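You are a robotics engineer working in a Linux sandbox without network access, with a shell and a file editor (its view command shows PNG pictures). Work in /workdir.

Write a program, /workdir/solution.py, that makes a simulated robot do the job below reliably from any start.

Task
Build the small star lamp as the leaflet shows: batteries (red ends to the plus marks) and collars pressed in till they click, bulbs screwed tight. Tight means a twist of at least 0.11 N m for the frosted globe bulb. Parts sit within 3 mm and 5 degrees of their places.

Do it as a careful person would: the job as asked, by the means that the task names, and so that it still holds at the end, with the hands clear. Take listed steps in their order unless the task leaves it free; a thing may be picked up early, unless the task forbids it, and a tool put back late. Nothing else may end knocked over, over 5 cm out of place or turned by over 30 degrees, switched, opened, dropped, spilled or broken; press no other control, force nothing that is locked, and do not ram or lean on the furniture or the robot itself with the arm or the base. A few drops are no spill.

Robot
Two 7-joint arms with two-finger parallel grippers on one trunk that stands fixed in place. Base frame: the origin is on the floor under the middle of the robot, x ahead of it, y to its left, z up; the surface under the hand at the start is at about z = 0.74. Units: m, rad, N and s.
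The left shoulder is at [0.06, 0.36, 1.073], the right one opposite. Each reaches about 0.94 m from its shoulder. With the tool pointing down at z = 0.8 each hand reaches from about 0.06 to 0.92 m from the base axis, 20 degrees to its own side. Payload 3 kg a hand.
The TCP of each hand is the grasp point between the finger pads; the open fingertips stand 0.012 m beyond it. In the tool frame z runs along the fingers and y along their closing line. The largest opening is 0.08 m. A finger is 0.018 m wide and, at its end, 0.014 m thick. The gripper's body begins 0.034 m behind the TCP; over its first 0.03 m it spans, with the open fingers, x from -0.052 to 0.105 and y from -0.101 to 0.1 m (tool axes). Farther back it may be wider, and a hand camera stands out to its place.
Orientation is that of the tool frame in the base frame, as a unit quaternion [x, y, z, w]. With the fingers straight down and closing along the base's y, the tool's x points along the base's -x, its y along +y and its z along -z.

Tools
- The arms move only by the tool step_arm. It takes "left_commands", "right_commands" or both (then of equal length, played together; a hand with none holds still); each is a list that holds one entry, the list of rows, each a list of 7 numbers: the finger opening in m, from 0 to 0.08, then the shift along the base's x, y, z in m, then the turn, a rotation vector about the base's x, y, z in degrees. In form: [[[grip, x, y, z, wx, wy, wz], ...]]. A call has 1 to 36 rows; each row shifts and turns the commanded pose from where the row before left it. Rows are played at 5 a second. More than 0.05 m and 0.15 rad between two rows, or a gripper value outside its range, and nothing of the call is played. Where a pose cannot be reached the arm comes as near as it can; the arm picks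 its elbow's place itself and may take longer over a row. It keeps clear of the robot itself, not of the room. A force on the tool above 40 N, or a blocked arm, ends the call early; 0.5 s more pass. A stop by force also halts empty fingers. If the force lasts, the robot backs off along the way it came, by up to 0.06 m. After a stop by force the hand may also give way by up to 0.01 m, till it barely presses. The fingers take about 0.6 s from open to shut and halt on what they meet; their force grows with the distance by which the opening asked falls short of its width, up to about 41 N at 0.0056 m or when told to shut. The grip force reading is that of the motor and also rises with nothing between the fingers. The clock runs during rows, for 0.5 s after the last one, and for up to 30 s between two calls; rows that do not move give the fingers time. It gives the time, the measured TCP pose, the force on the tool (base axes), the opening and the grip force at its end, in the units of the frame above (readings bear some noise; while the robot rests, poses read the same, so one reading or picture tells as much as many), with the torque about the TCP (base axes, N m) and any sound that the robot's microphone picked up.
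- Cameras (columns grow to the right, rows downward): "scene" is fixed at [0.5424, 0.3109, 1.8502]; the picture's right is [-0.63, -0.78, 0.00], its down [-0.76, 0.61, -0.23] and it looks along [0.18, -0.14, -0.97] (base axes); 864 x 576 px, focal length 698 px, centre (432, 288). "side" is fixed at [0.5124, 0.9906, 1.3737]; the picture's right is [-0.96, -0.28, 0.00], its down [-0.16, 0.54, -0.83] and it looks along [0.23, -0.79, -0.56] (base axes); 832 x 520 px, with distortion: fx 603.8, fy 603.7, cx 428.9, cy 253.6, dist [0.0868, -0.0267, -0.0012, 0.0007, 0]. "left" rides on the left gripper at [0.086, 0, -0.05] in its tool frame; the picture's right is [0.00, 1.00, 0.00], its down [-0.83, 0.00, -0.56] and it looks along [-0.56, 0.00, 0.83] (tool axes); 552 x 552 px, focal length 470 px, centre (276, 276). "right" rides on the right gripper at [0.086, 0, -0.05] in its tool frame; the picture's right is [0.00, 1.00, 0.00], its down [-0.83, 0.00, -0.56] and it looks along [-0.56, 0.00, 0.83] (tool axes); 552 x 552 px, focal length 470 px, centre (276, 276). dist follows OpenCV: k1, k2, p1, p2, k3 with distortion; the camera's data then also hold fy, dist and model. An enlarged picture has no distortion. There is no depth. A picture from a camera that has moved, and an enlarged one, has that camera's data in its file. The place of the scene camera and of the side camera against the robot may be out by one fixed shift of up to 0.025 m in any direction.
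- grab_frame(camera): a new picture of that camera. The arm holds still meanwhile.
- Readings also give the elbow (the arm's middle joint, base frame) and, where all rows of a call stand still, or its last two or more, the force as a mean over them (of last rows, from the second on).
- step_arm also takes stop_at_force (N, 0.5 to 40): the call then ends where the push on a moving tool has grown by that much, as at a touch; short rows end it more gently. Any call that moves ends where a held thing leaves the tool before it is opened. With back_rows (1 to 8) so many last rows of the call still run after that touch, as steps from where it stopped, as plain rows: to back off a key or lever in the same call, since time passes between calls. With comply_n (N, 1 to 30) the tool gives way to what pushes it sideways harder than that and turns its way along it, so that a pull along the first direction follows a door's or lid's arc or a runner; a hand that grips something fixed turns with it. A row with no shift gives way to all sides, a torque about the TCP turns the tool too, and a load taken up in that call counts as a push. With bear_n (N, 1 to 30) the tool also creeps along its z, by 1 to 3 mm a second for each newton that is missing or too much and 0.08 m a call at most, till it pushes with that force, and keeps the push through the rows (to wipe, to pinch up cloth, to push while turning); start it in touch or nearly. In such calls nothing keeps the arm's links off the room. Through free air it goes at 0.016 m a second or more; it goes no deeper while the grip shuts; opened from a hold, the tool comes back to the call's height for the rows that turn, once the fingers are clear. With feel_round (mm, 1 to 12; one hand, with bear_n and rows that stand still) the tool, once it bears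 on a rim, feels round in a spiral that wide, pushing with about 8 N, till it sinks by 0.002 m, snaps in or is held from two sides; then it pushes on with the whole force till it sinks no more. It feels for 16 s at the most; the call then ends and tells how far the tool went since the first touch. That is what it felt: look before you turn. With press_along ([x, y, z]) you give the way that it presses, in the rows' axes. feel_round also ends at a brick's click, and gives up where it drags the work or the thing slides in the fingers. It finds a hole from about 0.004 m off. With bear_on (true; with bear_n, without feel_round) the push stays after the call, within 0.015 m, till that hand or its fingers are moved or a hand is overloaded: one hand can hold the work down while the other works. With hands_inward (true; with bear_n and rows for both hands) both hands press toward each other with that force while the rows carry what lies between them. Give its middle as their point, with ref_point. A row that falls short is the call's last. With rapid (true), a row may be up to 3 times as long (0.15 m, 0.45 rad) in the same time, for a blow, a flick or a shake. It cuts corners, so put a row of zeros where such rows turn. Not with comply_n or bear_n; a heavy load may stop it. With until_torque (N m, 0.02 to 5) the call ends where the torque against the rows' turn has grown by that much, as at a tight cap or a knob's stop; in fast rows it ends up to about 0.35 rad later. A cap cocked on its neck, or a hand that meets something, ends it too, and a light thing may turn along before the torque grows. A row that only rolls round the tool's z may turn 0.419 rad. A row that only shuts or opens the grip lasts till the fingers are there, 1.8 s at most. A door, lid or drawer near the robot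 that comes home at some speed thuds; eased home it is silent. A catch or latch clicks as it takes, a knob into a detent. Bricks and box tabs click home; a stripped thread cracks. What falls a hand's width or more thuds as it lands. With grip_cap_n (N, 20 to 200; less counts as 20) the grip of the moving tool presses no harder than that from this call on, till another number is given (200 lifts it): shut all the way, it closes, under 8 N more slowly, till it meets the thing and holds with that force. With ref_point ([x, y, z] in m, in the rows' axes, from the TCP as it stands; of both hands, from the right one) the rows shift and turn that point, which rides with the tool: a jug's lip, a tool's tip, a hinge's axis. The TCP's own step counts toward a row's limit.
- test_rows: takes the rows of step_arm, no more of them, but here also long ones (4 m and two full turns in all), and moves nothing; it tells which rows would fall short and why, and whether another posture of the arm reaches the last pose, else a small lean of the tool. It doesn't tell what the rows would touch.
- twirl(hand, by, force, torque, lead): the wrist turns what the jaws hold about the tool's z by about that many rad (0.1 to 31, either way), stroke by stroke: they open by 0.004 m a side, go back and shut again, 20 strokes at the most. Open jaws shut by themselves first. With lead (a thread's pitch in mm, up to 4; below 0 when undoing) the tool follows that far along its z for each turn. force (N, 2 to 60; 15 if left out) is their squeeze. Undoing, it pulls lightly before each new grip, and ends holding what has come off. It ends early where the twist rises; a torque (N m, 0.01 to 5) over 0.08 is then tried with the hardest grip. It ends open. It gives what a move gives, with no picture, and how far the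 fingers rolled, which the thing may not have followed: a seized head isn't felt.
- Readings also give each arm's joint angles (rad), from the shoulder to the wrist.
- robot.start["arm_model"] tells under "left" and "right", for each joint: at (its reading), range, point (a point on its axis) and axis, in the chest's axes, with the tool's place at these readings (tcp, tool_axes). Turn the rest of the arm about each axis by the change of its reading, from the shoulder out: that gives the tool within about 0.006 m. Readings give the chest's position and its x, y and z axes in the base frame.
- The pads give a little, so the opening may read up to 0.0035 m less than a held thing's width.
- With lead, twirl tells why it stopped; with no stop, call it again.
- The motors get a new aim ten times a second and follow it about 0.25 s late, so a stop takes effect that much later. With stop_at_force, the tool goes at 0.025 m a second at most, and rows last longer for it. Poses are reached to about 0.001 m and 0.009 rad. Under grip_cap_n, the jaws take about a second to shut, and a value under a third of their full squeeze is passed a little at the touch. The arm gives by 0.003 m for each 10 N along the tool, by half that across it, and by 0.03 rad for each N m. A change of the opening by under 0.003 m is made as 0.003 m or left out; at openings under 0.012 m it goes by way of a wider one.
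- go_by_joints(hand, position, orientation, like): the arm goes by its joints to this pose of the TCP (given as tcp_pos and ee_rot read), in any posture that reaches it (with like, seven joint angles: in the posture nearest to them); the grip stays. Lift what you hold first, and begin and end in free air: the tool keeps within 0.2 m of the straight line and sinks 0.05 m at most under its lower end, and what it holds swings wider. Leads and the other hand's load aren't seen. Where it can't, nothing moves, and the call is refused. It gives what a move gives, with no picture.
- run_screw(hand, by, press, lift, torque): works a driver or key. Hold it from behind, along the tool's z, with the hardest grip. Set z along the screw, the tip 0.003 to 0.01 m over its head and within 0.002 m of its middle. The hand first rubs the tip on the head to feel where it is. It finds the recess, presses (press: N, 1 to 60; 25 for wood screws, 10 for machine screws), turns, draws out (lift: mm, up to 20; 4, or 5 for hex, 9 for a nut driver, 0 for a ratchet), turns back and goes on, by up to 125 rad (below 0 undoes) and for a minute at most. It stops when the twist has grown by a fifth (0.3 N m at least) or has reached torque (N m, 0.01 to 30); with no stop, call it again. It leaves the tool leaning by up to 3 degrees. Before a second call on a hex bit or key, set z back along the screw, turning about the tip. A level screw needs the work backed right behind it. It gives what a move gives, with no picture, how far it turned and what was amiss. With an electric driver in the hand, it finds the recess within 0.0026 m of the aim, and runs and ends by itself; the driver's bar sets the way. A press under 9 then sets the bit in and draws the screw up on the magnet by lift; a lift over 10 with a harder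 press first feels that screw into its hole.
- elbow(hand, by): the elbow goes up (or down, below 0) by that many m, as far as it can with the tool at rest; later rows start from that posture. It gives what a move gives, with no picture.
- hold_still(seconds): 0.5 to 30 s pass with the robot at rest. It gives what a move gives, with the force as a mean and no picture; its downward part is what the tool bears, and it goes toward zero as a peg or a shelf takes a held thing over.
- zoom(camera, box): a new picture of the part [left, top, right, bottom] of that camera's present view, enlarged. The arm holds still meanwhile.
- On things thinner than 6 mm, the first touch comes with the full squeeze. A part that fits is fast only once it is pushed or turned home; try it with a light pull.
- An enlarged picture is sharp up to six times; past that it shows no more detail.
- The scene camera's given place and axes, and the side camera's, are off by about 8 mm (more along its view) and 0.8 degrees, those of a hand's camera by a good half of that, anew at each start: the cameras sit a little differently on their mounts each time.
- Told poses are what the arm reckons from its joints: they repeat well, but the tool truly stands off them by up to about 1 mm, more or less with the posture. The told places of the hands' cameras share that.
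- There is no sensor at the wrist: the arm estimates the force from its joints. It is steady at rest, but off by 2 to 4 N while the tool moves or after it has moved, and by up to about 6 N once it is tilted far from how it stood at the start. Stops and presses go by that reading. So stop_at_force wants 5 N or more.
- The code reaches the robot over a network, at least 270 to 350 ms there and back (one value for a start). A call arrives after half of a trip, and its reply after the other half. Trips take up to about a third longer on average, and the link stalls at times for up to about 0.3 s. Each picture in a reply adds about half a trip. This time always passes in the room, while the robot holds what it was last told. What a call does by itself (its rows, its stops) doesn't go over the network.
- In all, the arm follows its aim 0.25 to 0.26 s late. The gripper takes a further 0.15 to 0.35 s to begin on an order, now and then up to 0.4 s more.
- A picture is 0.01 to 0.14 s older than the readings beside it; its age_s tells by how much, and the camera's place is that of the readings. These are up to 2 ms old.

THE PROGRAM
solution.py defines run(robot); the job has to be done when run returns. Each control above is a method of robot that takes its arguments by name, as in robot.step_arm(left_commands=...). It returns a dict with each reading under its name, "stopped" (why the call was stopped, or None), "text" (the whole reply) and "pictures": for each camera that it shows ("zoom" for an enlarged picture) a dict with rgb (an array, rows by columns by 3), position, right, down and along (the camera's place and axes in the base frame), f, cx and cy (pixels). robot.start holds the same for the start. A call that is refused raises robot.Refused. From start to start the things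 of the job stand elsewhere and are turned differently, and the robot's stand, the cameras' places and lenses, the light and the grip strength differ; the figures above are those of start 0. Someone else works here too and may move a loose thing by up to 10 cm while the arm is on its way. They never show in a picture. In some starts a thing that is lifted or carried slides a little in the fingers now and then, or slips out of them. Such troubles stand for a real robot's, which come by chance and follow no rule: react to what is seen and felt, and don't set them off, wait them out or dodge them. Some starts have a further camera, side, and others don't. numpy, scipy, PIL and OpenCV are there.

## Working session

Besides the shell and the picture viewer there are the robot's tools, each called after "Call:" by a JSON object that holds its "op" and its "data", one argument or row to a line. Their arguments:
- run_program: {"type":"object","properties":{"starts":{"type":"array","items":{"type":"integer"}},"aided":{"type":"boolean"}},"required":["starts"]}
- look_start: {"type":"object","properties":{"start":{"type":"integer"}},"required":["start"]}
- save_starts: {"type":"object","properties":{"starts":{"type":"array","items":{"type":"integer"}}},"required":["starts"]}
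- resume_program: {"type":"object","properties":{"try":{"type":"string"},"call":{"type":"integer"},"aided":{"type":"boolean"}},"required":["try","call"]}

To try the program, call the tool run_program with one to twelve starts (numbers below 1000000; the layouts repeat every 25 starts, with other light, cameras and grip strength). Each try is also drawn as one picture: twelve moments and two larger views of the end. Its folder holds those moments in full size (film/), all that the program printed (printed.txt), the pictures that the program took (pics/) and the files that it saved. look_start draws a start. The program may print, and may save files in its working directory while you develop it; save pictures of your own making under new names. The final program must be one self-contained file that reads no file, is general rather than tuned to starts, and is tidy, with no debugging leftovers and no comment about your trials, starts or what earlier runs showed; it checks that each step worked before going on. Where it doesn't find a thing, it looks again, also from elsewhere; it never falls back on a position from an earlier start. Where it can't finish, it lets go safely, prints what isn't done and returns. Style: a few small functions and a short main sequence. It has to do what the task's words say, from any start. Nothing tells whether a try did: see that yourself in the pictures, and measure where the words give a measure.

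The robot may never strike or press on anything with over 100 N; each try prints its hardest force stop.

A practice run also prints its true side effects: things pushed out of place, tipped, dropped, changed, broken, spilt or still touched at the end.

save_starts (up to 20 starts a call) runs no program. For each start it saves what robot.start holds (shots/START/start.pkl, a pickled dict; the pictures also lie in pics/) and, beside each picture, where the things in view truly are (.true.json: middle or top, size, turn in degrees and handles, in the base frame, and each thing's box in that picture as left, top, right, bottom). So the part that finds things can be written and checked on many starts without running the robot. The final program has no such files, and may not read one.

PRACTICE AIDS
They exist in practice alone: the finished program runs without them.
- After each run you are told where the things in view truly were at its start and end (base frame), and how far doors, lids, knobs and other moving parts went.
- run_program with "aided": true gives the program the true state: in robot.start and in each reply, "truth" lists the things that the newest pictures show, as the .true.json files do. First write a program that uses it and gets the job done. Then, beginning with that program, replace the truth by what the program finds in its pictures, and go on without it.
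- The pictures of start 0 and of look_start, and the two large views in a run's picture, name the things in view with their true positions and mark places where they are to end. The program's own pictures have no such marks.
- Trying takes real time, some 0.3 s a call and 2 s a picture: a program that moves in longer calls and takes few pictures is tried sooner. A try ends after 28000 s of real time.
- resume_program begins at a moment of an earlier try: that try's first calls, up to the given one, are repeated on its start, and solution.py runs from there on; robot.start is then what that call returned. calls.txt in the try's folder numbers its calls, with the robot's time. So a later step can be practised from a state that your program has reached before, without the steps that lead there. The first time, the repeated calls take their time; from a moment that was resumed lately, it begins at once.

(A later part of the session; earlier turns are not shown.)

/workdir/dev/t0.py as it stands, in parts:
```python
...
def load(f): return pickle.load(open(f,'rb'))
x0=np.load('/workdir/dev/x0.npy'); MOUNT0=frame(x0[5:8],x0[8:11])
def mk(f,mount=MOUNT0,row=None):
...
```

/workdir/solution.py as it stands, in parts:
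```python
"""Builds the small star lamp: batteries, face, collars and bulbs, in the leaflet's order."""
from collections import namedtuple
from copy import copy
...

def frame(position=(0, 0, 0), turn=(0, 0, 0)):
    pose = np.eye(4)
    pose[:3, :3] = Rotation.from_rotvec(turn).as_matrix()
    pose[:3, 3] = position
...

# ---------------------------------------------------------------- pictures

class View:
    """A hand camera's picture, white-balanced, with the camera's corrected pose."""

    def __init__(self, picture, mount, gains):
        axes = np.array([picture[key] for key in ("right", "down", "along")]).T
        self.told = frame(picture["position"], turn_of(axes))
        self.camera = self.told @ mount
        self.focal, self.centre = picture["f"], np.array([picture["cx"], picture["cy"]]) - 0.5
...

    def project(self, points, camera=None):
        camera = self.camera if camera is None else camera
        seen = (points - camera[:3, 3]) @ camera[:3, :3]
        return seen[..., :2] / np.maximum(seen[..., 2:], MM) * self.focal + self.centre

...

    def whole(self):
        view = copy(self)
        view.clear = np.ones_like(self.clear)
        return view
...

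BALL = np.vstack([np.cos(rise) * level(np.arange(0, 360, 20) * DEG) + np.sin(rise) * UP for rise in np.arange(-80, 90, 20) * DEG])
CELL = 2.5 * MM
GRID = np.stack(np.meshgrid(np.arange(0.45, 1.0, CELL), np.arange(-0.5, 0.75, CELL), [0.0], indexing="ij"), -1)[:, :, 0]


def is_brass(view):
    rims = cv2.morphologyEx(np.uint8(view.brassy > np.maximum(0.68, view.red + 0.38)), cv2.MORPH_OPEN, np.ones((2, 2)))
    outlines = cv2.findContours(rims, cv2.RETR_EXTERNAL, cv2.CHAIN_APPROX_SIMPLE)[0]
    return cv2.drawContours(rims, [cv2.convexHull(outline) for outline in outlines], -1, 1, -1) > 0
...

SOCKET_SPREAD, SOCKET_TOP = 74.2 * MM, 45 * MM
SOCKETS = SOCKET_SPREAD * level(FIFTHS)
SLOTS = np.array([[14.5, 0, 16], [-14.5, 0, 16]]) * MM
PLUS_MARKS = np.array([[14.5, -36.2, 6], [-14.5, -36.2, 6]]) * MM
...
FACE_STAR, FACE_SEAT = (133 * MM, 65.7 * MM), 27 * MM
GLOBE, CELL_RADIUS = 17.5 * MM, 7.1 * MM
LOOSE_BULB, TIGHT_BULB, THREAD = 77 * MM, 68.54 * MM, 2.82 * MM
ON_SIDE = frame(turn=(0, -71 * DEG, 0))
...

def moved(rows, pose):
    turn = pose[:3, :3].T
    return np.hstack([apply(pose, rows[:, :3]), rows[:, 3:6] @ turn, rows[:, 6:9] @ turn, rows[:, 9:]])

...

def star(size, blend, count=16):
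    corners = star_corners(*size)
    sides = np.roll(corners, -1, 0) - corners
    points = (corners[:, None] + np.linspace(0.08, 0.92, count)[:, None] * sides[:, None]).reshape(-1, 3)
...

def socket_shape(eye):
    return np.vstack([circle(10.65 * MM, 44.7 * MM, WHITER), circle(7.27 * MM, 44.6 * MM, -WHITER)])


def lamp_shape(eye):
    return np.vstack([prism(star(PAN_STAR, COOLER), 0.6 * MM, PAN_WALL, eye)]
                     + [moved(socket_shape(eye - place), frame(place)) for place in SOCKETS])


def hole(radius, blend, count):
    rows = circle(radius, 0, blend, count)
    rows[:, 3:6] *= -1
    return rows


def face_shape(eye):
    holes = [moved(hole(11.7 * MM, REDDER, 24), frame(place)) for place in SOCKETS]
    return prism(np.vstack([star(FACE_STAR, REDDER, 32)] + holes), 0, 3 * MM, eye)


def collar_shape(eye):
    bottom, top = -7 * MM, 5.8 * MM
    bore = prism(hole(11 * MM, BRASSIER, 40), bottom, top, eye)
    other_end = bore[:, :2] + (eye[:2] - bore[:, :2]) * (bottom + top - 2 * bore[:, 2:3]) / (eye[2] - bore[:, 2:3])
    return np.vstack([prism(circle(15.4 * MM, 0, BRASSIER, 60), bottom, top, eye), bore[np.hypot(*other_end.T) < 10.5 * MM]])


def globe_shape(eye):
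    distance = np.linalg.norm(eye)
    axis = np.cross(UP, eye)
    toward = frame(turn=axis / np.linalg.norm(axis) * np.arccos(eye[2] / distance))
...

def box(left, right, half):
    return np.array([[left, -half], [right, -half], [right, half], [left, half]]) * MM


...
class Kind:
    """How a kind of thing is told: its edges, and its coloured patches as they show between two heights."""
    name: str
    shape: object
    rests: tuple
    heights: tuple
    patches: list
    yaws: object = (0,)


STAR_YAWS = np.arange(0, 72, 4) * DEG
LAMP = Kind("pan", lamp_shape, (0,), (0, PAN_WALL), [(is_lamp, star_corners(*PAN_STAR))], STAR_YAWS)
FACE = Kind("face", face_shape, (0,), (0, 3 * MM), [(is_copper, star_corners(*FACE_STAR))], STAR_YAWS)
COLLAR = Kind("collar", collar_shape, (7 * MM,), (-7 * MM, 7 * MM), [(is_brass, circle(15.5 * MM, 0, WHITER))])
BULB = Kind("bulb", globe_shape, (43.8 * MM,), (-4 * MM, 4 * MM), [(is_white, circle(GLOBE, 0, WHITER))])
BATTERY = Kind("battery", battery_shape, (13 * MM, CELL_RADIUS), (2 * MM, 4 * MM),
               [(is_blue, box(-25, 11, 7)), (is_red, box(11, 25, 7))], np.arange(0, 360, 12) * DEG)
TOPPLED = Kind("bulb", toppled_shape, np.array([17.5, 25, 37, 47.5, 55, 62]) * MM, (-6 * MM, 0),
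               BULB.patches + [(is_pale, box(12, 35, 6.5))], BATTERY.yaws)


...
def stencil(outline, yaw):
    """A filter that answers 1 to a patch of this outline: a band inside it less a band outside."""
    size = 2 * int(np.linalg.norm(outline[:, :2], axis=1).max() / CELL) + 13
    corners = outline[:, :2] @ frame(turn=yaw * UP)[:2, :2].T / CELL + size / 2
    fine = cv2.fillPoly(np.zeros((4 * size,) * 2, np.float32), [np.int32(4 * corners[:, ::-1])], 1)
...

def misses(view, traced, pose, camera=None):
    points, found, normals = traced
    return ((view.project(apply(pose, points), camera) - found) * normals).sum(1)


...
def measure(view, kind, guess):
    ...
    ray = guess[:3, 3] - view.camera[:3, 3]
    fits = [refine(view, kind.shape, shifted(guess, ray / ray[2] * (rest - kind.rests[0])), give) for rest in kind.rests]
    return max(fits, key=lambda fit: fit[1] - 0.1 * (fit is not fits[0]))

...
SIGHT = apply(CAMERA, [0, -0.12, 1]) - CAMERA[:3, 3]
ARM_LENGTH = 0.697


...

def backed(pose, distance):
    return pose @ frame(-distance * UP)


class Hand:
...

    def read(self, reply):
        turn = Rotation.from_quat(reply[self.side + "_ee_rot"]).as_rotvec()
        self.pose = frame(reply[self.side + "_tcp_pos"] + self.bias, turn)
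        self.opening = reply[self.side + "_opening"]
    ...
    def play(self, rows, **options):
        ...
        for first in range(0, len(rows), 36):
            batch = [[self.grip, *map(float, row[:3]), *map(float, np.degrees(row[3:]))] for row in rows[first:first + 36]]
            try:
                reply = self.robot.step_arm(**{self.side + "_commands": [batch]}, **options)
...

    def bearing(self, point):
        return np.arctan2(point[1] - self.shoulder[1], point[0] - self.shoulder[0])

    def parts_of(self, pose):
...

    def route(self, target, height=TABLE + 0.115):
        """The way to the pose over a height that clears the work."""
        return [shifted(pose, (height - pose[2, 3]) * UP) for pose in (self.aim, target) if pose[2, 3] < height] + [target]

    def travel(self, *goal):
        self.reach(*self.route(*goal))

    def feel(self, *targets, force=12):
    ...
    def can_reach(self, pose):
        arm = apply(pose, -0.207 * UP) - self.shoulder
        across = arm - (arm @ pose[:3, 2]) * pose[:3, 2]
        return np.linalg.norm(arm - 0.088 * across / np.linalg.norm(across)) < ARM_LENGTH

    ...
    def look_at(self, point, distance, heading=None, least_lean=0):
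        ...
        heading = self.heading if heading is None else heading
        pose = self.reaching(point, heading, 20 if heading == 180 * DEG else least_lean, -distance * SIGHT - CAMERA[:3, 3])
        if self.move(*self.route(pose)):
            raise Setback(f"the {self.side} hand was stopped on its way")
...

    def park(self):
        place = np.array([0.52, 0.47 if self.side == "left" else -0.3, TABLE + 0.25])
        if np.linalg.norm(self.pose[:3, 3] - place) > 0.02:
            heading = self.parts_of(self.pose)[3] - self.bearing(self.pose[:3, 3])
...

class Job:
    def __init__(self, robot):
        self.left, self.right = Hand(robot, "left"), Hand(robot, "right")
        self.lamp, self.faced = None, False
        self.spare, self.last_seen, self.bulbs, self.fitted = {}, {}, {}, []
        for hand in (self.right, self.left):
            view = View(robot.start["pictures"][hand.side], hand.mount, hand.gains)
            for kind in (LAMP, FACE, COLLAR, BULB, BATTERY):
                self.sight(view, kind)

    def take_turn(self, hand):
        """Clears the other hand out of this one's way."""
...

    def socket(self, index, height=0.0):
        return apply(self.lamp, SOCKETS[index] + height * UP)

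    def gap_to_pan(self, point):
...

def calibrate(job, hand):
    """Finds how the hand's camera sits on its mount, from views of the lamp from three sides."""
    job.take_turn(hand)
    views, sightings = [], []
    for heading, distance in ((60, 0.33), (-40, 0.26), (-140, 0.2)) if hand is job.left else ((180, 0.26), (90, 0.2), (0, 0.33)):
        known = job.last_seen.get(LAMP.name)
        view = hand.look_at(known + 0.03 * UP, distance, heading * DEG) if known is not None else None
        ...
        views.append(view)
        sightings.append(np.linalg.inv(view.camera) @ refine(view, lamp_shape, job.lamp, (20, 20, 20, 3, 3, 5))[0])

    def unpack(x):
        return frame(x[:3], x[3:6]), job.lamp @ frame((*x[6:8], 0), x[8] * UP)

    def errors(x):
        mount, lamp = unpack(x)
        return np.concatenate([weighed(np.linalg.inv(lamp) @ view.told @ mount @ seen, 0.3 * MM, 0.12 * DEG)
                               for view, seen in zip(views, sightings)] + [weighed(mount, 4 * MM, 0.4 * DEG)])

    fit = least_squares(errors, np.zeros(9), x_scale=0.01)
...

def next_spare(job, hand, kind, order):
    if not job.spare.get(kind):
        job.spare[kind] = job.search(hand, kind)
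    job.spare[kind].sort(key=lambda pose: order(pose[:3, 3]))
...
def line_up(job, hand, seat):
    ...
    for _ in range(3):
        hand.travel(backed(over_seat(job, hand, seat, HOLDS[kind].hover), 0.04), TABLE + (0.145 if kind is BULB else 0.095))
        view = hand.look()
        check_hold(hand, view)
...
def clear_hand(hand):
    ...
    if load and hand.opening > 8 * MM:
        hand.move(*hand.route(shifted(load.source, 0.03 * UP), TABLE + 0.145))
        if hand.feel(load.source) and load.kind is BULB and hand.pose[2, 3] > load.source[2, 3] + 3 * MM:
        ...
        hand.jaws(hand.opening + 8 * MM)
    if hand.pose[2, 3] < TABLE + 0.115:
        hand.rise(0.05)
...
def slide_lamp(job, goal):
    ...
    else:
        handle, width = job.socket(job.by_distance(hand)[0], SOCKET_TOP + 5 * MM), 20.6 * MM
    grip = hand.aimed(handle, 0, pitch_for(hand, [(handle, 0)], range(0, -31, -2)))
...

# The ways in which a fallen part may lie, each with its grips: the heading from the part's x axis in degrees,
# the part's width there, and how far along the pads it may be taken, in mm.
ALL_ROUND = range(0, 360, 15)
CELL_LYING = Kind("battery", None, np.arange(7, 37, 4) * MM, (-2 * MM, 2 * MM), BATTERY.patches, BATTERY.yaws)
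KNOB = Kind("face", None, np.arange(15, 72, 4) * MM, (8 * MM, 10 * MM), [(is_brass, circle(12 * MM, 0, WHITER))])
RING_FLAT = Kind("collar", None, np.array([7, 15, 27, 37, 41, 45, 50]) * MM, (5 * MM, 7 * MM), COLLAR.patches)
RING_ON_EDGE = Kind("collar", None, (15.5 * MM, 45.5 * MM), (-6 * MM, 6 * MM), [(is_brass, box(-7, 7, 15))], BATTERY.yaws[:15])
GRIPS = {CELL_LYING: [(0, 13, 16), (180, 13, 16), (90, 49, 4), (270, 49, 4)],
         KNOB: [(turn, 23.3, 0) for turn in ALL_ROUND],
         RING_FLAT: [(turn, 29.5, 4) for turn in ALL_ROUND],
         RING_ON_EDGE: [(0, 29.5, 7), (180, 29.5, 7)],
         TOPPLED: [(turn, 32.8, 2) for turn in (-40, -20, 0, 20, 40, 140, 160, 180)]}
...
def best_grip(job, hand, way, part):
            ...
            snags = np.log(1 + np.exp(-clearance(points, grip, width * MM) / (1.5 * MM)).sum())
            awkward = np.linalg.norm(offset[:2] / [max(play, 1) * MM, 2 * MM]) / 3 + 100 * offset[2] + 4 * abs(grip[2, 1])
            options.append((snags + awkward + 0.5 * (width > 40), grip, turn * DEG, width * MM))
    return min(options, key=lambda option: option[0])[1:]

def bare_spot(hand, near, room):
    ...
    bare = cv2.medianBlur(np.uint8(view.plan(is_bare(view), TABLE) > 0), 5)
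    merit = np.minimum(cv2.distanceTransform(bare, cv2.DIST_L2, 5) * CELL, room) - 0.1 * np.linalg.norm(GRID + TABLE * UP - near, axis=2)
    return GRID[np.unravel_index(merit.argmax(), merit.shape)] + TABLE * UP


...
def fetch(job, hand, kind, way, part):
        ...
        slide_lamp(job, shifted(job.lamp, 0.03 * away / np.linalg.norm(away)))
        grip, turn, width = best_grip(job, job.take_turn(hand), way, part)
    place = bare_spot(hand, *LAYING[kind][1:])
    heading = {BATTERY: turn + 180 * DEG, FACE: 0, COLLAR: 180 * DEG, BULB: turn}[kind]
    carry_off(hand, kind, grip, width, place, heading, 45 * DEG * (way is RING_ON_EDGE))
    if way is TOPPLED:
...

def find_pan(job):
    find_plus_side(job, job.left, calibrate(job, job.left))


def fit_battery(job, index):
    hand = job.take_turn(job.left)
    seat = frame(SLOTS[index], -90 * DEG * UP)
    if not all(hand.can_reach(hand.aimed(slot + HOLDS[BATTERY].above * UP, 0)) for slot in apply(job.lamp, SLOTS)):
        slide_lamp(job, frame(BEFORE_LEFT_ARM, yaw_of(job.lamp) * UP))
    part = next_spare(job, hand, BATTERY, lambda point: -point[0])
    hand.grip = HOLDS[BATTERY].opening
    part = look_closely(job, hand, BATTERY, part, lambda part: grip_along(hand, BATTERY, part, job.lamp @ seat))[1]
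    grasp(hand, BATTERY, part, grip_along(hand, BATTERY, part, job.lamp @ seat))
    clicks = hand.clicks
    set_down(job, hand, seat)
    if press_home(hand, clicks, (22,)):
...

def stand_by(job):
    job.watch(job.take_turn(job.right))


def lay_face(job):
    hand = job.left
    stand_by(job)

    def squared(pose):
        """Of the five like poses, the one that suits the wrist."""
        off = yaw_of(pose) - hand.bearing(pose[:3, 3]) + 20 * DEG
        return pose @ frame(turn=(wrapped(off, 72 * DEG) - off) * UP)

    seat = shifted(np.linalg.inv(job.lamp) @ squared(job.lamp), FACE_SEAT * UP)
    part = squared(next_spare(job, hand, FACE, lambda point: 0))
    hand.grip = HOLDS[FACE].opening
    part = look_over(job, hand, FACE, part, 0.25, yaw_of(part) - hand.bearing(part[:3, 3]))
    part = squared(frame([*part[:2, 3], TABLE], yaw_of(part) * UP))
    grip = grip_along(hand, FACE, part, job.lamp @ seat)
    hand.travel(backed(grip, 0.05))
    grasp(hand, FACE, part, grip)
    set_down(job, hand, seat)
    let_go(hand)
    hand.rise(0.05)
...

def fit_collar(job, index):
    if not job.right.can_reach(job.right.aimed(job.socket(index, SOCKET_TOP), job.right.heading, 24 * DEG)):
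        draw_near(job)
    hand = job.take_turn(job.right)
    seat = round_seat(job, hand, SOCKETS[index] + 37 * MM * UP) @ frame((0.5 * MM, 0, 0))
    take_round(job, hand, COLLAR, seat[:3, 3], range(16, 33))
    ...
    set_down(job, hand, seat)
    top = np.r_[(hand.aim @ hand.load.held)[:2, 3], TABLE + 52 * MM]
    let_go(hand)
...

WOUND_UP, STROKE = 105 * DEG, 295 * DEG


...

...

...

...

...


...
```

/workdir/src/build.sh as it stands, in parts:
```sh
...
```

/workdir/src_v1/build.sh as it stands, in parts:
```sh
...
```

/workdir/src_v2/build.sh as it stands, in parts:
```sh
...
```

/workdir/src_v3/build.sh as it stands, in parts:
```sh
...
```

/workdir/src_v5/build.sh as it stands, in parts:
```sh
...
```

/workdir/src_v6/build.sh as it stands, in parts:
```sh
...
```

```bash
cd /workdir; cat > dev/ed.py <<'E'
def edit(name, pairs):
    p=f'/workdir/src/{name}.py'; s=open(p).read()
    for a,b,*n in pairs:
        assert s.count(a)==(n[0] if n else 1),(name,s.count(a),a)
        s=s.replace(a,b)
    open(p,'w').write(s)
E
cat > dev/lint.py <<'E'
import ast,builtins,symtable,sys,re
src=open('/workdir/solution.py').read(); t=ast.parse(src)
top=symtable.symtable(src,'s','exec'); defined={s.get_name() for s in top.get_symbols() if s.is_assigned() or s.is_imported() or s.is_namespace()}
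used=set()
def walk(tab):
    for s in tab.get_symbols():
        if s.is_referenced() and (tab is top or s.is_global()):
            used.add(s.get_name())
            if s.get_name() not in defined and not hasattr(builtins,s.get_name()): print('undefined',s.get_name(),'in',tab.get_name())
        if tab.get_type()=='function' and s.is_local() and not s.is_referenced() and s.get_name() not in('_','self','.0') and not any(s.get_name() in c.get_identifiers() for c in tab.get_children()): print('unused local',s.get_name(),'in',tab.get_name())
    for c in tab.get_children(): walk(c)
walk(top); print('unused',defined-used-{'run'})
for f in ast.walk(t):
    if isinstance(f,ast.FunctionDef) and len(re.findall(r'\b'+f.name+r'\b',src))<2 and f.name!='run': print('unused def',f.name)
for i,l in enumerate(src.split('\n'),1):
    if len(l)>120: print('long',i,len(l))
E
python3 - <<'E'
import sys; sys.path.insert(0,'/workdir/dev')
from ed import edit
edit('a_vision',[
('''"""Builds the small star lamp: batteries, face, collars and bulbs, in the leaflet's order."""
''','''"""Builds the small star lamp in the leaflet's order: batteries, face, collars, bulbs.

The hand cameras find and measure every part. The left hand fits the batteries and the face and screws the bulbs
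tight; the right hand fits the collars and stands the bulbs in their sockets.
"""
'''),
('''def frame(position=(0, 0, 0), turn=(0, 0, 0)):
''','''def frame(position=(0, 0, 0), turn=(0, 0, 0)):
    """The pose at that position, turned by that rotation vector."""
'''),
('''BALL = np.vstack([np.cos(rise) * level(np.arange(0, 360, 20) * DEG) + np.sin(rise) * UP for rise in np.arange(-80, 90, 20) * DEG])
CELL = 2.5 * MM
GRID = np.stack(np.meshgrid(np.arange(0.45, 1.0, CELL), np.arange(-0.5, 0.75, CELL), [0.0], indexing="ij"), -1)[:, :, 0]


''',''),
('''# ---------------------------------------------------------------- pictures

''','''# ---------------------------------------------------------------- pictures

MESH = 2.5 * MM
GRID = np.moveaxis(np.mgrid[0.45:1.0:MESH, -0.5:0.75:MESH, 0:1], 0, -1)[:, :, 0]
BALL = np.vstack([np.cos(rise) * level(np.arange(0, 360, 20) * DEG) + np.sin(rise) * UP
                  for rise in np.arange(-80, 90, 20) * DEG])


'''),
('''max() / CELL) + 13''','''max() / MESH) + 13'''),
('''.T / CELL + size / 2''','''.T / MESH + size / 2'''),
('''    def project(self, points, camera=None):
        camera = self.camera if camera is None else camera
''','''    def project(self, points, camera=None):
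        """The pixels at which the points show."""
        camera = self.camera if camera is None else camera
'''),
('''    def whole(self):
''','''    def whole(self):
        """The view with nothing ruled out."""
'''),
('''def is_brass(view):
''','''def is_brass(view):
    """Brass things, with their holes filled in."""
'''),
('''SOCKET_SPREAD, SOCKET_TOP = 74.2 * MM, 45 * MM
SOCKETS = SOCKET_SPREAD * level(FIFTHS)
''','''# The lamp's measures. Its frame lies on the table under the pan's middle, x toward one of its points.
SOCKETS, SOCKET_TOP, SOCKET_WIDTH = 74.2 * MM * level(FIFTHS), 45 * MM, 20.6 * MM
'''),
('''GLOBE, CELL_RADIUS = 17.5 * MM, 7.1 * MM
''','''GLOBE, CELL_RADIUS, COLLAR_SEAT = 17.5 * MM, 7.1 * MM, 37 * MM
'''),
('''def moved(rows, pose):
''','''def moved(rows, pose):
    """The edges, carried along by the pose."""
'''),
('''def star(size, blend, count=16):
''','''def star(size, blend, count=16):
    """A five-pointed star; its size is the radius of its tips and of its notches."""
'''),
('''def socket_shape(eye):
    return np.vstack([circle(10.65 * MM, 44.7 * MM, WHITER), circle(7.27 * MM, 44.6 * MM, -WHITER)])


def lamp_shape(eye):
    return np.vstack([prism(star(PAN_STAR, COOLER), 0.6 * MM, PAN_WALL, eye)]
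                     + [moved(socket_shape(eye - place), frame(place)) for place in SOCKETS])


def hole(radius, blend, count):
    rows = circle(radius, 0, blend, count)
    rows[:, 3:6] *= -1
    return rows


def face_shape(eye):
''','''def hole(radius, blend, count):
    rows = circle(radius, 0, blend, count)
    rows[:, 3:6] *= -1
    return rows


def lamp_shape(eye):
    """The pan's outline and the rims of its five sockets."""
    rim = np.vstack([circle(10.65 * MM, 44.7 * MM, WHITER), circle(7.27 * MM, 44.6 * MM, -WHITER)])
    return np.vstack([prism(star(PAN_STAR, COOLER), 0.6 * MM, PAN_WALL, eye)]
                     + [moved(rim, frame(place)) for place in SOCKETS])


def face_shape(eye):
    """The face's outline and its five holes."""
'''),
('''def collar_shape(eye):
''','''def collar_shape(eye):
    """The collar's outline, and as much of its bore as can be seen through."""
'''),
('''    return np.vstack([prism(circle(15.4 * MM, 0, BRASSIER, 60), bottom, top, eye), bore[np.hypot(*other_end.T) < 10.5 * MM]])
''','''    outline = prism(circle(15.4 * MM, 0, BRASSIER, 60), bottom, top, eye)
    return np.vstack([outline, bore[np.hypot(*other_end.T) < 10.5 * MM]])
'''),
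('''def globe_shape(eye):
''','''def globe_shape(eye):
    """The outline of a bulb's globe."""
'''),
('''def box(left, right, half):
''','''def box(left, right, half):
    """The corners of a strip along x, given in mm."""
'''),
('''    """How a kind of thing is told: its edges, and its coloured patches as they show between two heights."""
    name: str
    shape: object
    rests: tuple
    heights: tuple
    patches: list
    yaws: object = (0,)
''','''    """How a kind of thing is told in a picture."""
    name: str
    rests: tuple  # heights over the table at which its origin may lie
    heights: tuple  # two heights over its origin between which its patches show
    patches: list  # the mask and the outline of each coloured patch
    yaws: object = (0,)  # turns in which to look for it
    shape: object = None  # its edges, if it is to be measured finely
'''),
('''STAR_YAWS = np.arange(0, 72, 4) * DEG
LAMP = Kind("pan", lamp_shape, (0,), (0, PAN_WALL), [(is_lamp, star_corners(*PAN_STAR))], STAR_YAWS)
FACE = Kind("face", face_shape, (0,), (0, 3 * MM), [(is_copper, star_corners(*FACE_STAR))], STAR_YAWS)
COLLAR = Kind("collar", collar_shape, (7 * MM,), (-7 * MM, 7 * MM), [(is_brass, circle(15.5 * MM, 0, WHITER))])
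BULB = Kind("bulb", globe_shape, (43.8 * MM,), (-4 * MM, 4 * MM), [(is_white, circle(GLOBE, 0, WHITER))])
BATTERY = Kind("battery", battery_shape, (13 * MM, CELL_RADIUS), (2 * MM, 4 * MM),
               [(is_blue, box(-25, 11, 7)), (is_red, box(11, 25, 7))], np.arange(0, 360, 12) * DEG)
TOPPLED = Kind("bulb", toppled_shape, np.array([17.5, 25, 37, 47.5, 55, 62]) * MM, (-6 * MM, 0),
               BULB.patches + [(is_pale, box(12, 35, 6.5))], BATTERY.yaws)
''','''STAR_YAWS, ALL_YAWS = np.arange(0, 72, 4) * DEG, np.arange(0, 360, 12) * DEG
LAMP = Kind("pan", (0,), (0, PAN_WALL), [(is_lamp, star_corners(*PAN_STAR))], STAR_YAWS, lamp_shape)
FACE = Kind("face", (0,), (0, 3 * MM), [(is_copper, star_corners(*FACE_STAR))], STAR_YAWS, face_shape)
COLLAR = Kind("collar", (7 * MM,), (-7 * MM, 7 * MM), [(is_brass, circle(15.5 * MM, 0, WHITER))], shape=collar_shape)
BULB = Kind("bulb", (43.8 * MM,), (-4 * MM, 4 * MM), [(is_white, circle(GLOBE, 0, WHITER))], shape=globe_shape)
BATTERY = Kind("battery", (13 * MM, CELL_RADIUS), (2 * MM, 4 * MM),
               [(is_blue, box(-25, 11, 7)), (is_red, box(11, 25, 7))], ALL_YAWS, battery_shape)
TOPPLED = Kind("bulb", np.array([17.5, 25, 37, 47.5, 55, 62]) * MM, (-6 * MM, 0),
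               BULB.patches + [(is_pale, box(12, 35, 6.5))], ALL_YAWS, toppled_shape)
'''),
('''def misses(view, traced, pose, camera=None):
    points, found, normals = traced
    return ((view.project(apply(pose, points), camera) - found) * normals).sum(1)
''','''def misses(view, traced, pose):
    """By how many pixels the edges of a thing at that pose miss the traced ones."""
    points, found, normals = traced
    return ((view.project(apply(pose, points)) - found) * normals).sum(1)
'''),
('''    fits = [refine(view, kind.shape, shifted(guess, ray / ray[2] * (rest - kind.rests[0])), give) for rest in kind.rests]
''','''    guesses = [shifted(guess, ray / ray[2] * (rest - kind.rests[0])) for rest in kind.rests]
    fits = [refine(view, kind.shape, pose, give) for pose in guesses]
'''),
])
edit('b_hand',[
('''ARM_LENGTH = 0.697
''','''WRIST_BACK, WRIST_ASIDE, ARM_LENGTH = 0.207, 0.088, 0.697
OVER_PARTS, OVER_WORK, OVER_BULBS = TABLE + 0.095, TABLE + 0.115, TABLE + 0.145
'''),
('''def backed(pose, distance):
''','''def backed(pose, distance):
    """The tool pose, drawn back along the fingers."""
'''),
('''    def read(self, reply):
''','''    def read(self, reply):
        """Takes over the readings of a reply, and counts the clicks that are heard."""
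'''),
('''            batch = [[self.grip, *map(float, row[:3]), *map(float, np.degrees(row[3:]))] for row in rows[first:first + 36]]
''','''            batch = [np.r_[self.grip, row[:3], np.degrees(row[3:])].tolist() for row in rows[first:first + 36]]
'''),
('''    def bearing(self, point):
''','''    def bearing(self, point):
        """The direction in which the point lies from the shoulder."""
'''),
('''    def route(self, target, height=TABLE + 0.115):
        """The way to the pose over a height that clears the work."""
        return [shifted(pose, (height - pose[2, 3]) * UP) for pose in (self.aim, target) if pose[2, 3] < height] + [target]

    def travel(self, *goal):
        self.reach(*self.route(*goal))
''','''    def route(self, target, height=OVER_WORK):
        """The way to the pose over a height that clears the work."""
        low = [pose for pose in (self.aim, target) if pose[2, 3] < height]
        return [shifted(pose, (height - pose[2, 3]) * UP) for pose in low] + [target]

    def travel(self, target, height=OVER_WORK):
        self.reach(*self.route(target, height))
'''),
('''        arm = apply(pose, -0.207 * UP) - self.shoulder
''','''        """Tells whether the arm is long enough for the pose."""
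        arm = apply(pose, -WRIST_BACK * UP) - self.shoulder
'''),
('''arm - 0.088 * across''','''arm - WRIST_ASIDE * across'''),
('''        pose = self.reaching(point, heading, 20 if heading == 180 * DEG else least_lean, -distance * SIGHT - CAMERA[:3, 3])
''','''        least_lean = 20 if heading == 180 * DEG else least_lean
        pose = self.reaching(point, heading, least_lean, -distance * SIGHT - CAMERA[:3, 3])
'''),
('''    def park(self):
''','''    def park(self):
        """Takes the hand up and aside, clear of the work and of the other hand."""
'''),
])
edit('c_job',[
('''class Job:
    def __init__(self, robot):
        self.left, self.right = Hand(robot, "left"), Hand(robot, "right")
        self.lamp, self.faced = None, False
        self.spare, self.last_seen, self.bulbs, self.fitted = {}, {}, {}, []
''','''class Job:
    """The two hands, and what they have seen of the lamp and its parts."""

    def __init__(self, robot):
        self.left, self.right = Hand(robot, "left"), Hand(robot, "right")
        self.lamp, self.faced = None, False
        self.spare = {}  # the poses of loose parts, by kind
        self.last_seen = {}  # where each kind of thing last showed, by name
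        self.fitted = []  # the places on the lamp where parts have gone in
        self.bulbs = {}  # "loose" or "turned", for each socket that holds a bulb
'''),
('''    def socket(self, index, height=0.0):
''','''    def socket(self, index, height=0.0):
        """The point on that socket's axis at that height over the table."""
'''),
('''def calibrate(job, hand):
    """Finds how the hand's camera sits on its mount, from views of the lamp from three sides."""
    job.take_turn(hand)
    views, sightings = [], []
    for heading, distance in ((60, 0.33), (-40, 0.26), (-140, 0.2)) if hand is job.left else ((180, 0.26), (90, 0.2), (0, 0.33)):
''','''# The headings (degrees) and distances from which each hand looks at the lamp to calibrate its camera.
SURVEY = {"left": ((60, 0.33), (-40, 0.26), (-140, 0.2)), "right": ((180, 0.26), (90, 0.2), (0, 0.33))}


def survey(job, hand):
    """Views of the lamp from three sides, and its pose in the camera's frame in each."""
    views, sightings = [], []
    for heading, distance in SURVEY[hand.side]:
'''),
('''(20, 20, 20, 3, 3, 5))[0])

    def unpack(x):
''','''(20, 20, 20, 3, 3, 5))[0])
    return views, sightings


def calibrate(job, hand):
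    """Finds how the hand's camera must sit on its mount for its views of the lamp to agree; returns the views."""
    views, sightings = survey(job, job.take_turn(hand))

    def unpack(x):
'''),
('''def next_spare(job, hand, kind, order):
''','''def next_spare(job, hand, kind, order):
    """The loose part that comes first in that order of places; looks for one if none is known."""
'''),
('''        hand.travel(backed(over_seat(job, hand, seat, HOLDS[kind].hover), 0.04), TABLE + (0.145 if kind is BULB else 0.095))
''','''        near = backed(over_seat(job, hand, seat, HOLDS[kind].hover), 0.04)
        hand.travel(near, OVER_BULBS if kind is BULB else OVER_PARTS)
'''),
('''0.03 * UP), TABLE + 0.145))''','''0.03 * UP), OVER_BULBS))'''),
('''    if hand.pose[2, 3] < TABLE + 0.115:''','''    if hand.pose[2, 3] < OVER_WORK:'''),
('''SOCKET_TOP + 5 * MM), 20.6 * MM''','''SOCKET_TOP + 5 * MM), SOCKET_WIDTH'''),
('''# The ways in which a fallen part may lie, each with its grips: the heading from the part's x axis in degrees,
# the part's width there, and how far along the pads it may be taken, in mm.
ALL_ROUND = range(0, 360, 15)
CELL_LYING = Kind("battery", None, np.arange(7, 37, 4) * MM, (-2 * MM, 2 * MM), BATTERY.patches, BATTERY.yaws)
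KNOB = Kind("face", None, np.arange(15, 72, 4) * MM, (8 * MM, 10 * MM), [(is_brass, circle(12 * MM, 0, WHITER))])
RING_FLAT = Kind("collar", None, np.array([7, 15, 27, 37, 41, 45, 50]) * MM, (5 * MM, 7 * MM), COLLAR.patches)
RING_ON_EDGE = Kind("collar", None, (15.5 * MM, 45.5 * MM), (-6 * MM, 6 * MM), [(is_brass, box(-7, 7, 15))], BATTERY.yaws[:15])
GRIPS = {CELL_LYING: [(0, 13, 16), (180, 13, 16), (90, 49, 4), (270, 49, 4)],
         KNOB: [(turn, 23.3, 0) for turn in ALL_ROUND],
         RING_FLAT: [(turn, 29.5, 4) for turn in ALL_ROUND],
''','''CELL_LYING = Kind("battery", np.arange(7, 37, 4) * MM, (-2 * MM, 2 * MM), BATTERY.patches, ALL_YAWS)
KNOB = Kind("face", np.arange(15, 72, 4) * MM, (8 * MM, 10 * MM), [(is_brass, circle(12 * MM, 0, WHITER))])
RING_FLAT = Kind("collar", np.array([7, 15, 27, 37, 41, 45, 50]) * MM, (5 * MM, 7 * MM), COLLAR.patches)
RING_ON_EDGE = Kind("collar", (15.5 * MM, 45.5 * MM), (-6 * MM, 6 * MM), [(is_brass, box(-7, 7, 15))], ALL_YAWS[:15])

# The ways in which a fallen part may lie, each with its grips: the heading from the part's x axis in degrees,
# the part's width there, and how far along the pads it may be taken, in mm.
GRIPS = {CELL_LYING: [(0, 13, 16), (180, 13, 16), (90, 49, 4), (270, 49, 4)],
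         KNOB: [(turn, 23.3, 0) for turn in range(0, 360, 15)],
         RING_FLAT: [(turn, 29.5, 4) for turn in range(0, 360, 15)],
'''),
('''            awkward = np.linalg.norm(offset[:2] / [max(play, 1) * MM, 2 * MM]) / 3 + 100 * offset[2] + 4 * abs(grip[2, 1])
            options.append((snags + awkward + 0.5 * (width > 40), grip, turn * DEG, width * MM))
''','''            off_middle = np.linalg.norm(offset[:2] / [max(play, 1) * MM, 2 * MM]) / 3 + 100 * offset[2]
            awkward = 4 * abs(grip[2, 1]) + 0.5 * (width > 40)
            options.append((snags + off_middle + awkward, grip, turn * DEG, width * MM))
'''),
('''    merit = np.minimum(cv2.distanceTransform(bare, cv2.DIST_L2, 5) * CELL, room) - 0.1 * np.linalg.norm(GRID + TABLE * UP - near, axis=2)
    return GRID[np.unravel_index(merit.argmax(), merit.shape)] + TABLE * UP
''','''    places, rooms = GRID + TABLE * UP, cv2.distanceTransform(bare, cv2.DIST_L2, 5) * MESH
    merit = np.minimum(rooms, room) - 0.1 * np.linalg.norm(places - near, axis=2)
    return places[np.unravel_index(merit.argmax(), merit.shape)]
'''),
('''        grip, turn, width = best_grip(job, job.take_turn(hand), way, part)
    place = bare_spot''','''        grip, turn, width = best_grip(job, job.take_turn(hand), way, part)
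    if clearance(obstacles(job), grip, width).min() < -10 * MM or not hand.can_reach(grip):
        raise Setback(f"the fingers can't get at the fallen {kind.name}")
    place = bare_spot'''),
('''def find_pan(job):
''','''def find_pan(job):
    """Finds where the pan stands and which way round its battery holders are."""
'''),
('''def fit_battery(job, index):
    hand = job.take_turn(job.left)
    seat = frame(SLOTS[index], -90 * DEG * UP)
    if not all(hand.can_reach(hand.aimed(slot + HOLDS[BATTERY].above * UP, 0)) for slot in apply(job.lamp, SLOTS)):
        slide_lamp(job, frame(BEFORE_LEFT_ARM, yaw_of(job.lamp) * UP))
    part = next_spare(job, hand, BATTERY, lambda point: -point[0])
    hand.grip = HOLDS[BATTERY].opening
    part = look_closely(job, hand, BATTERY, part, lambda part: grip_along(hand, BATTERY, part, job.lamp @ seat))[1]
    grasp(hand, BATTERY, part, grip_along(hand, BATTERY, part, job.lamp @ seat))
    clicks = hand.clicks
''','''def take_battery(job, hand, seat):
    """Picks up the next battery so that its red end will lie at the seat's plus mark."""
    def grip_on(part):
        return grip_along(hand, BATTERY, part, job.lamp @ seat)

    part = next_spare(job, hand, BATTERY, lambda point: -point[0])
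    hand.grip = HOLDS[BATTERY].opening
    _, part = look_closely(job, hand, BATTERY, part, grip_on)
    grasp(hand, BATTERY, part, grip_on(part))


def fit_battery(job, index):
    """Presses a battery into that holder till it clicks, at need with the shut fingertips."""
    hand = job.take_turn(job.left)
    seat = frame(SLOTS[index], -90 * DEG * UP)
    if not all(hand.can_reach(hand.aimed(slot + HOLDS[BATTERY].above * UP, 0)) for slot in apply(job.lamp, SLOTS)):
        slide_lamp(job, frame(BEFORE_LEFT_ARM, yaw_of(job.lamp) * UP))
    take_battery(job, hand, seat)
    clicks = hand.clicks
'''),
('''def stand_by(job):
''','''def stand_by(job):
    """Has the right hand's camera watch the lamp while the left hand works on it."""
'''),
('''def lay_face(job):
    hand = job.left
    stand_by(job)

    def squared(pose):
        """Of the five like poses, the one that suits the wrist."""
        off = yaw_of(pose) - hand.bearing(pose[:3, 3]) + 20 * DEG
        return pose @ frame(turn=(wrapped(off, 72 * DEG) - off) * UP)

    seat = shifted(np.linalg.inv(job.lamp) @ squared(job.lamp), FACE_SEAT * UP)
    part = squared(next_spare(job, hand, FACE, lambda point: 0))
    hand.grip = HOLDS[FACE].opening
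    part = look_over(job, hand, FACE, part, 0.25, yaw_of(part) - hand.bearing(part[:3, 3]))
    part = squared(frame([*part[:2, 3], TABLE], yaw_of(part) * UP))
    grip = grip_along(hand, FACE, part, job.lamp @ seat)
    hand.travel(backed(grip, 0.05))
    grasp(hand, FACE, part, grip)
    set_down(job, hand, seat)
''','''def squared(hand, pose):
    """Of a star's five like poses, the one that suits the hand's wrist."""
    off = yaw_of(pose) - hand.bearing(pose[:3, 3]) + 20 * DEG
    return pose @ frame(turn=(wrapped(off, 72 * DEG) - off) * UP)


def take_face(job, hand, seat):
    """Picks up the face by its knob."""
    part = squared(hand, next_spare(job, hand, FACE, lambda point: 0))
    hand.grip = HOLDS[FACE].opening
    part = look_over(job, hand, FACE, part, 0.25, yaw_of(part) - hand.bearing(part[:3, 3]))
    part = squared(hand, frame([*part[:2, 3], TABLE], yaw_of(part) * UP))
    grip = grip_along(hand, FACE, part, job.lamp @ seat)
    hand.travel(backed(grip, 0.05))
    grasp(hand, FACE, part, grip)


def lay_face(job):
    """Lays the face into the pan, its holes over the sockets."""
    hand = job.left
    stand_by(job)
    seat = shifted(np.linalg.inv(job.lamp) @ squared(hand, job.lamp), FACE_SEAT * UP)
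    take_face(job, hand, seat)
    set_down(job, hand, seat)
'''),
('''def fit_collar(job, index):
''','''def fit_collar(job, index):
    """Sets a collar over that socket, and presses on its rim with both fingertips till it clicks."""
'''),
('''SOCKETS[index] + 37 * MM * UP)''','''SOCKETS[index] + COLLAR_SEAT * UP)'''),
('''[:2, 3], TABLE + 52 * MM]''','''[:2, 3], TABLE + COLLAR_SEAT + 15 * MM]'''),
('''WOUND_UP, STROKE = 105 * DEG, 295 * DEG
''','''WOUND_UP, STROKE, FIRM_TWIST = 105 * DEG, 295 * DEG, 0.5
'''),
('''def look_again(job, hand, index):
''','''def look_again(job, hand, index):
    """The height of the bulb in that socket, as seen from farther off."""
'''),
('''def stand_bulb(job, index):
''','''def stand_bulb(job, index):
    """Stands a bulb in that socket, ready to be screwed in."""
'''),
('''    """Twists on in small steps till the twist passes 0.5 N m or drags the lamp round, which takes over 0.3."""
''','''    """Twists on in small steps till the bulb resists firmly or holds so fast that the whole lamp turns along."""
'''),
('''or hand.torque > 0.5:''','''or hand.torque > FIRM_TWIST:'''),
('''strained = hand.torque > 0.5''','''strained = hand.torque > FIRM_TWIST'''),
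('''def tighten_bulb(job, index):
''','''def tighten_bulb(job, index):
    """Screws the bulb in that socket down, and checks that it has sunk all the way and met a firm stop."""
'''),
('''def attempt(job, step, *arguments, part=None):
    """Does a step. After each setback it clears the hands, looks for a stray part and begins the step anew."""
    for setbacks in range(8):
        try:
            if part and setbacks:
                gather(job, part, everywhere=setbacks > 1)
            return step(job, *arguments)
        except Setback as setback:
            print(f"{step.__name__}: {setback}")
            job.spare.clear()
            for hand in (job.left, job.right):
                clear_hand(hand)
    raise Setback(f"{step.__name__} kept failing")
''','''def worked(job, step, *arguments):
    """Does a step and tells whether it worked; after a setback it clears the hands."""
    try:
        step(job, *arguments)
    except Setback as setback:
        print(f"{step.__name__}: {setback}")
        job.spare.clear()
        for hand in (job.left, job.right):
            clear_hand(hand)
        return False
    return True


def attempt(job, step, *arguments, part=None):
    """Repeats a step till it works, looking in between whether its part has gone astray."""
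    for setbacks in range(8):
        if part and setbacks:
            worked(job, gather, part, setbacks > 1)
        if worked(job, step, *arguments):
            return
    raise Setback(f"{step.__name__} kept failing")
'''),
])
E
sed -i 's#python3 -m pyflakes solution.py 2>/dev/null;#[ "$1" = dev ] || python3 dev/lint.py;#' src/build.sh; src/build.sh
python3 - <<'E'
import numpy as np, sys
sys.path.insert(0,'/workdir')
import solution as S
C=0.0025
G=np.stack(np.meshgrid(np.arange(0.45, 1.0, C), np.arange(-0.5, 0.75, C), [0.0], indexing="ij"), -1)[:, :, 0]
print(G.shape,S.GRID.shape,abs(G-S.GRID).max() if G.shape==S.GRID.shape else None)
E
```

```text
unused local rim in lamp_shape
unused local views in matches
unused local height in matches
unused local mask in matches
unused local view in matches
unused local plan in matches
unused local outline in matches
unused local views in spot
unused local give in measure
unused local ray in measure
unused local height in route
unused local lamp in errors
unused local views in find_plus_side
unused local job in find_stray
unused local hand in find_stray
unused local kind in find_stray
unused local point in find_stray
unused local distance in find_stray
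unused local radius in find_stray
unused local everywhere in gather
unused local point in lambda
unused local opening in roomy_heading
unused local spots in crowding
unused set()
1411 solution.py
(220, 500, 3) (220, 500, 3) 1.1102230246251565e-15
```

```bash
cd /workdir; sed -i '/unused local/d' dev/lint.py; src/build.sh; cp -r src src_v7
```

```text
unused set()
1411 solution.py
```

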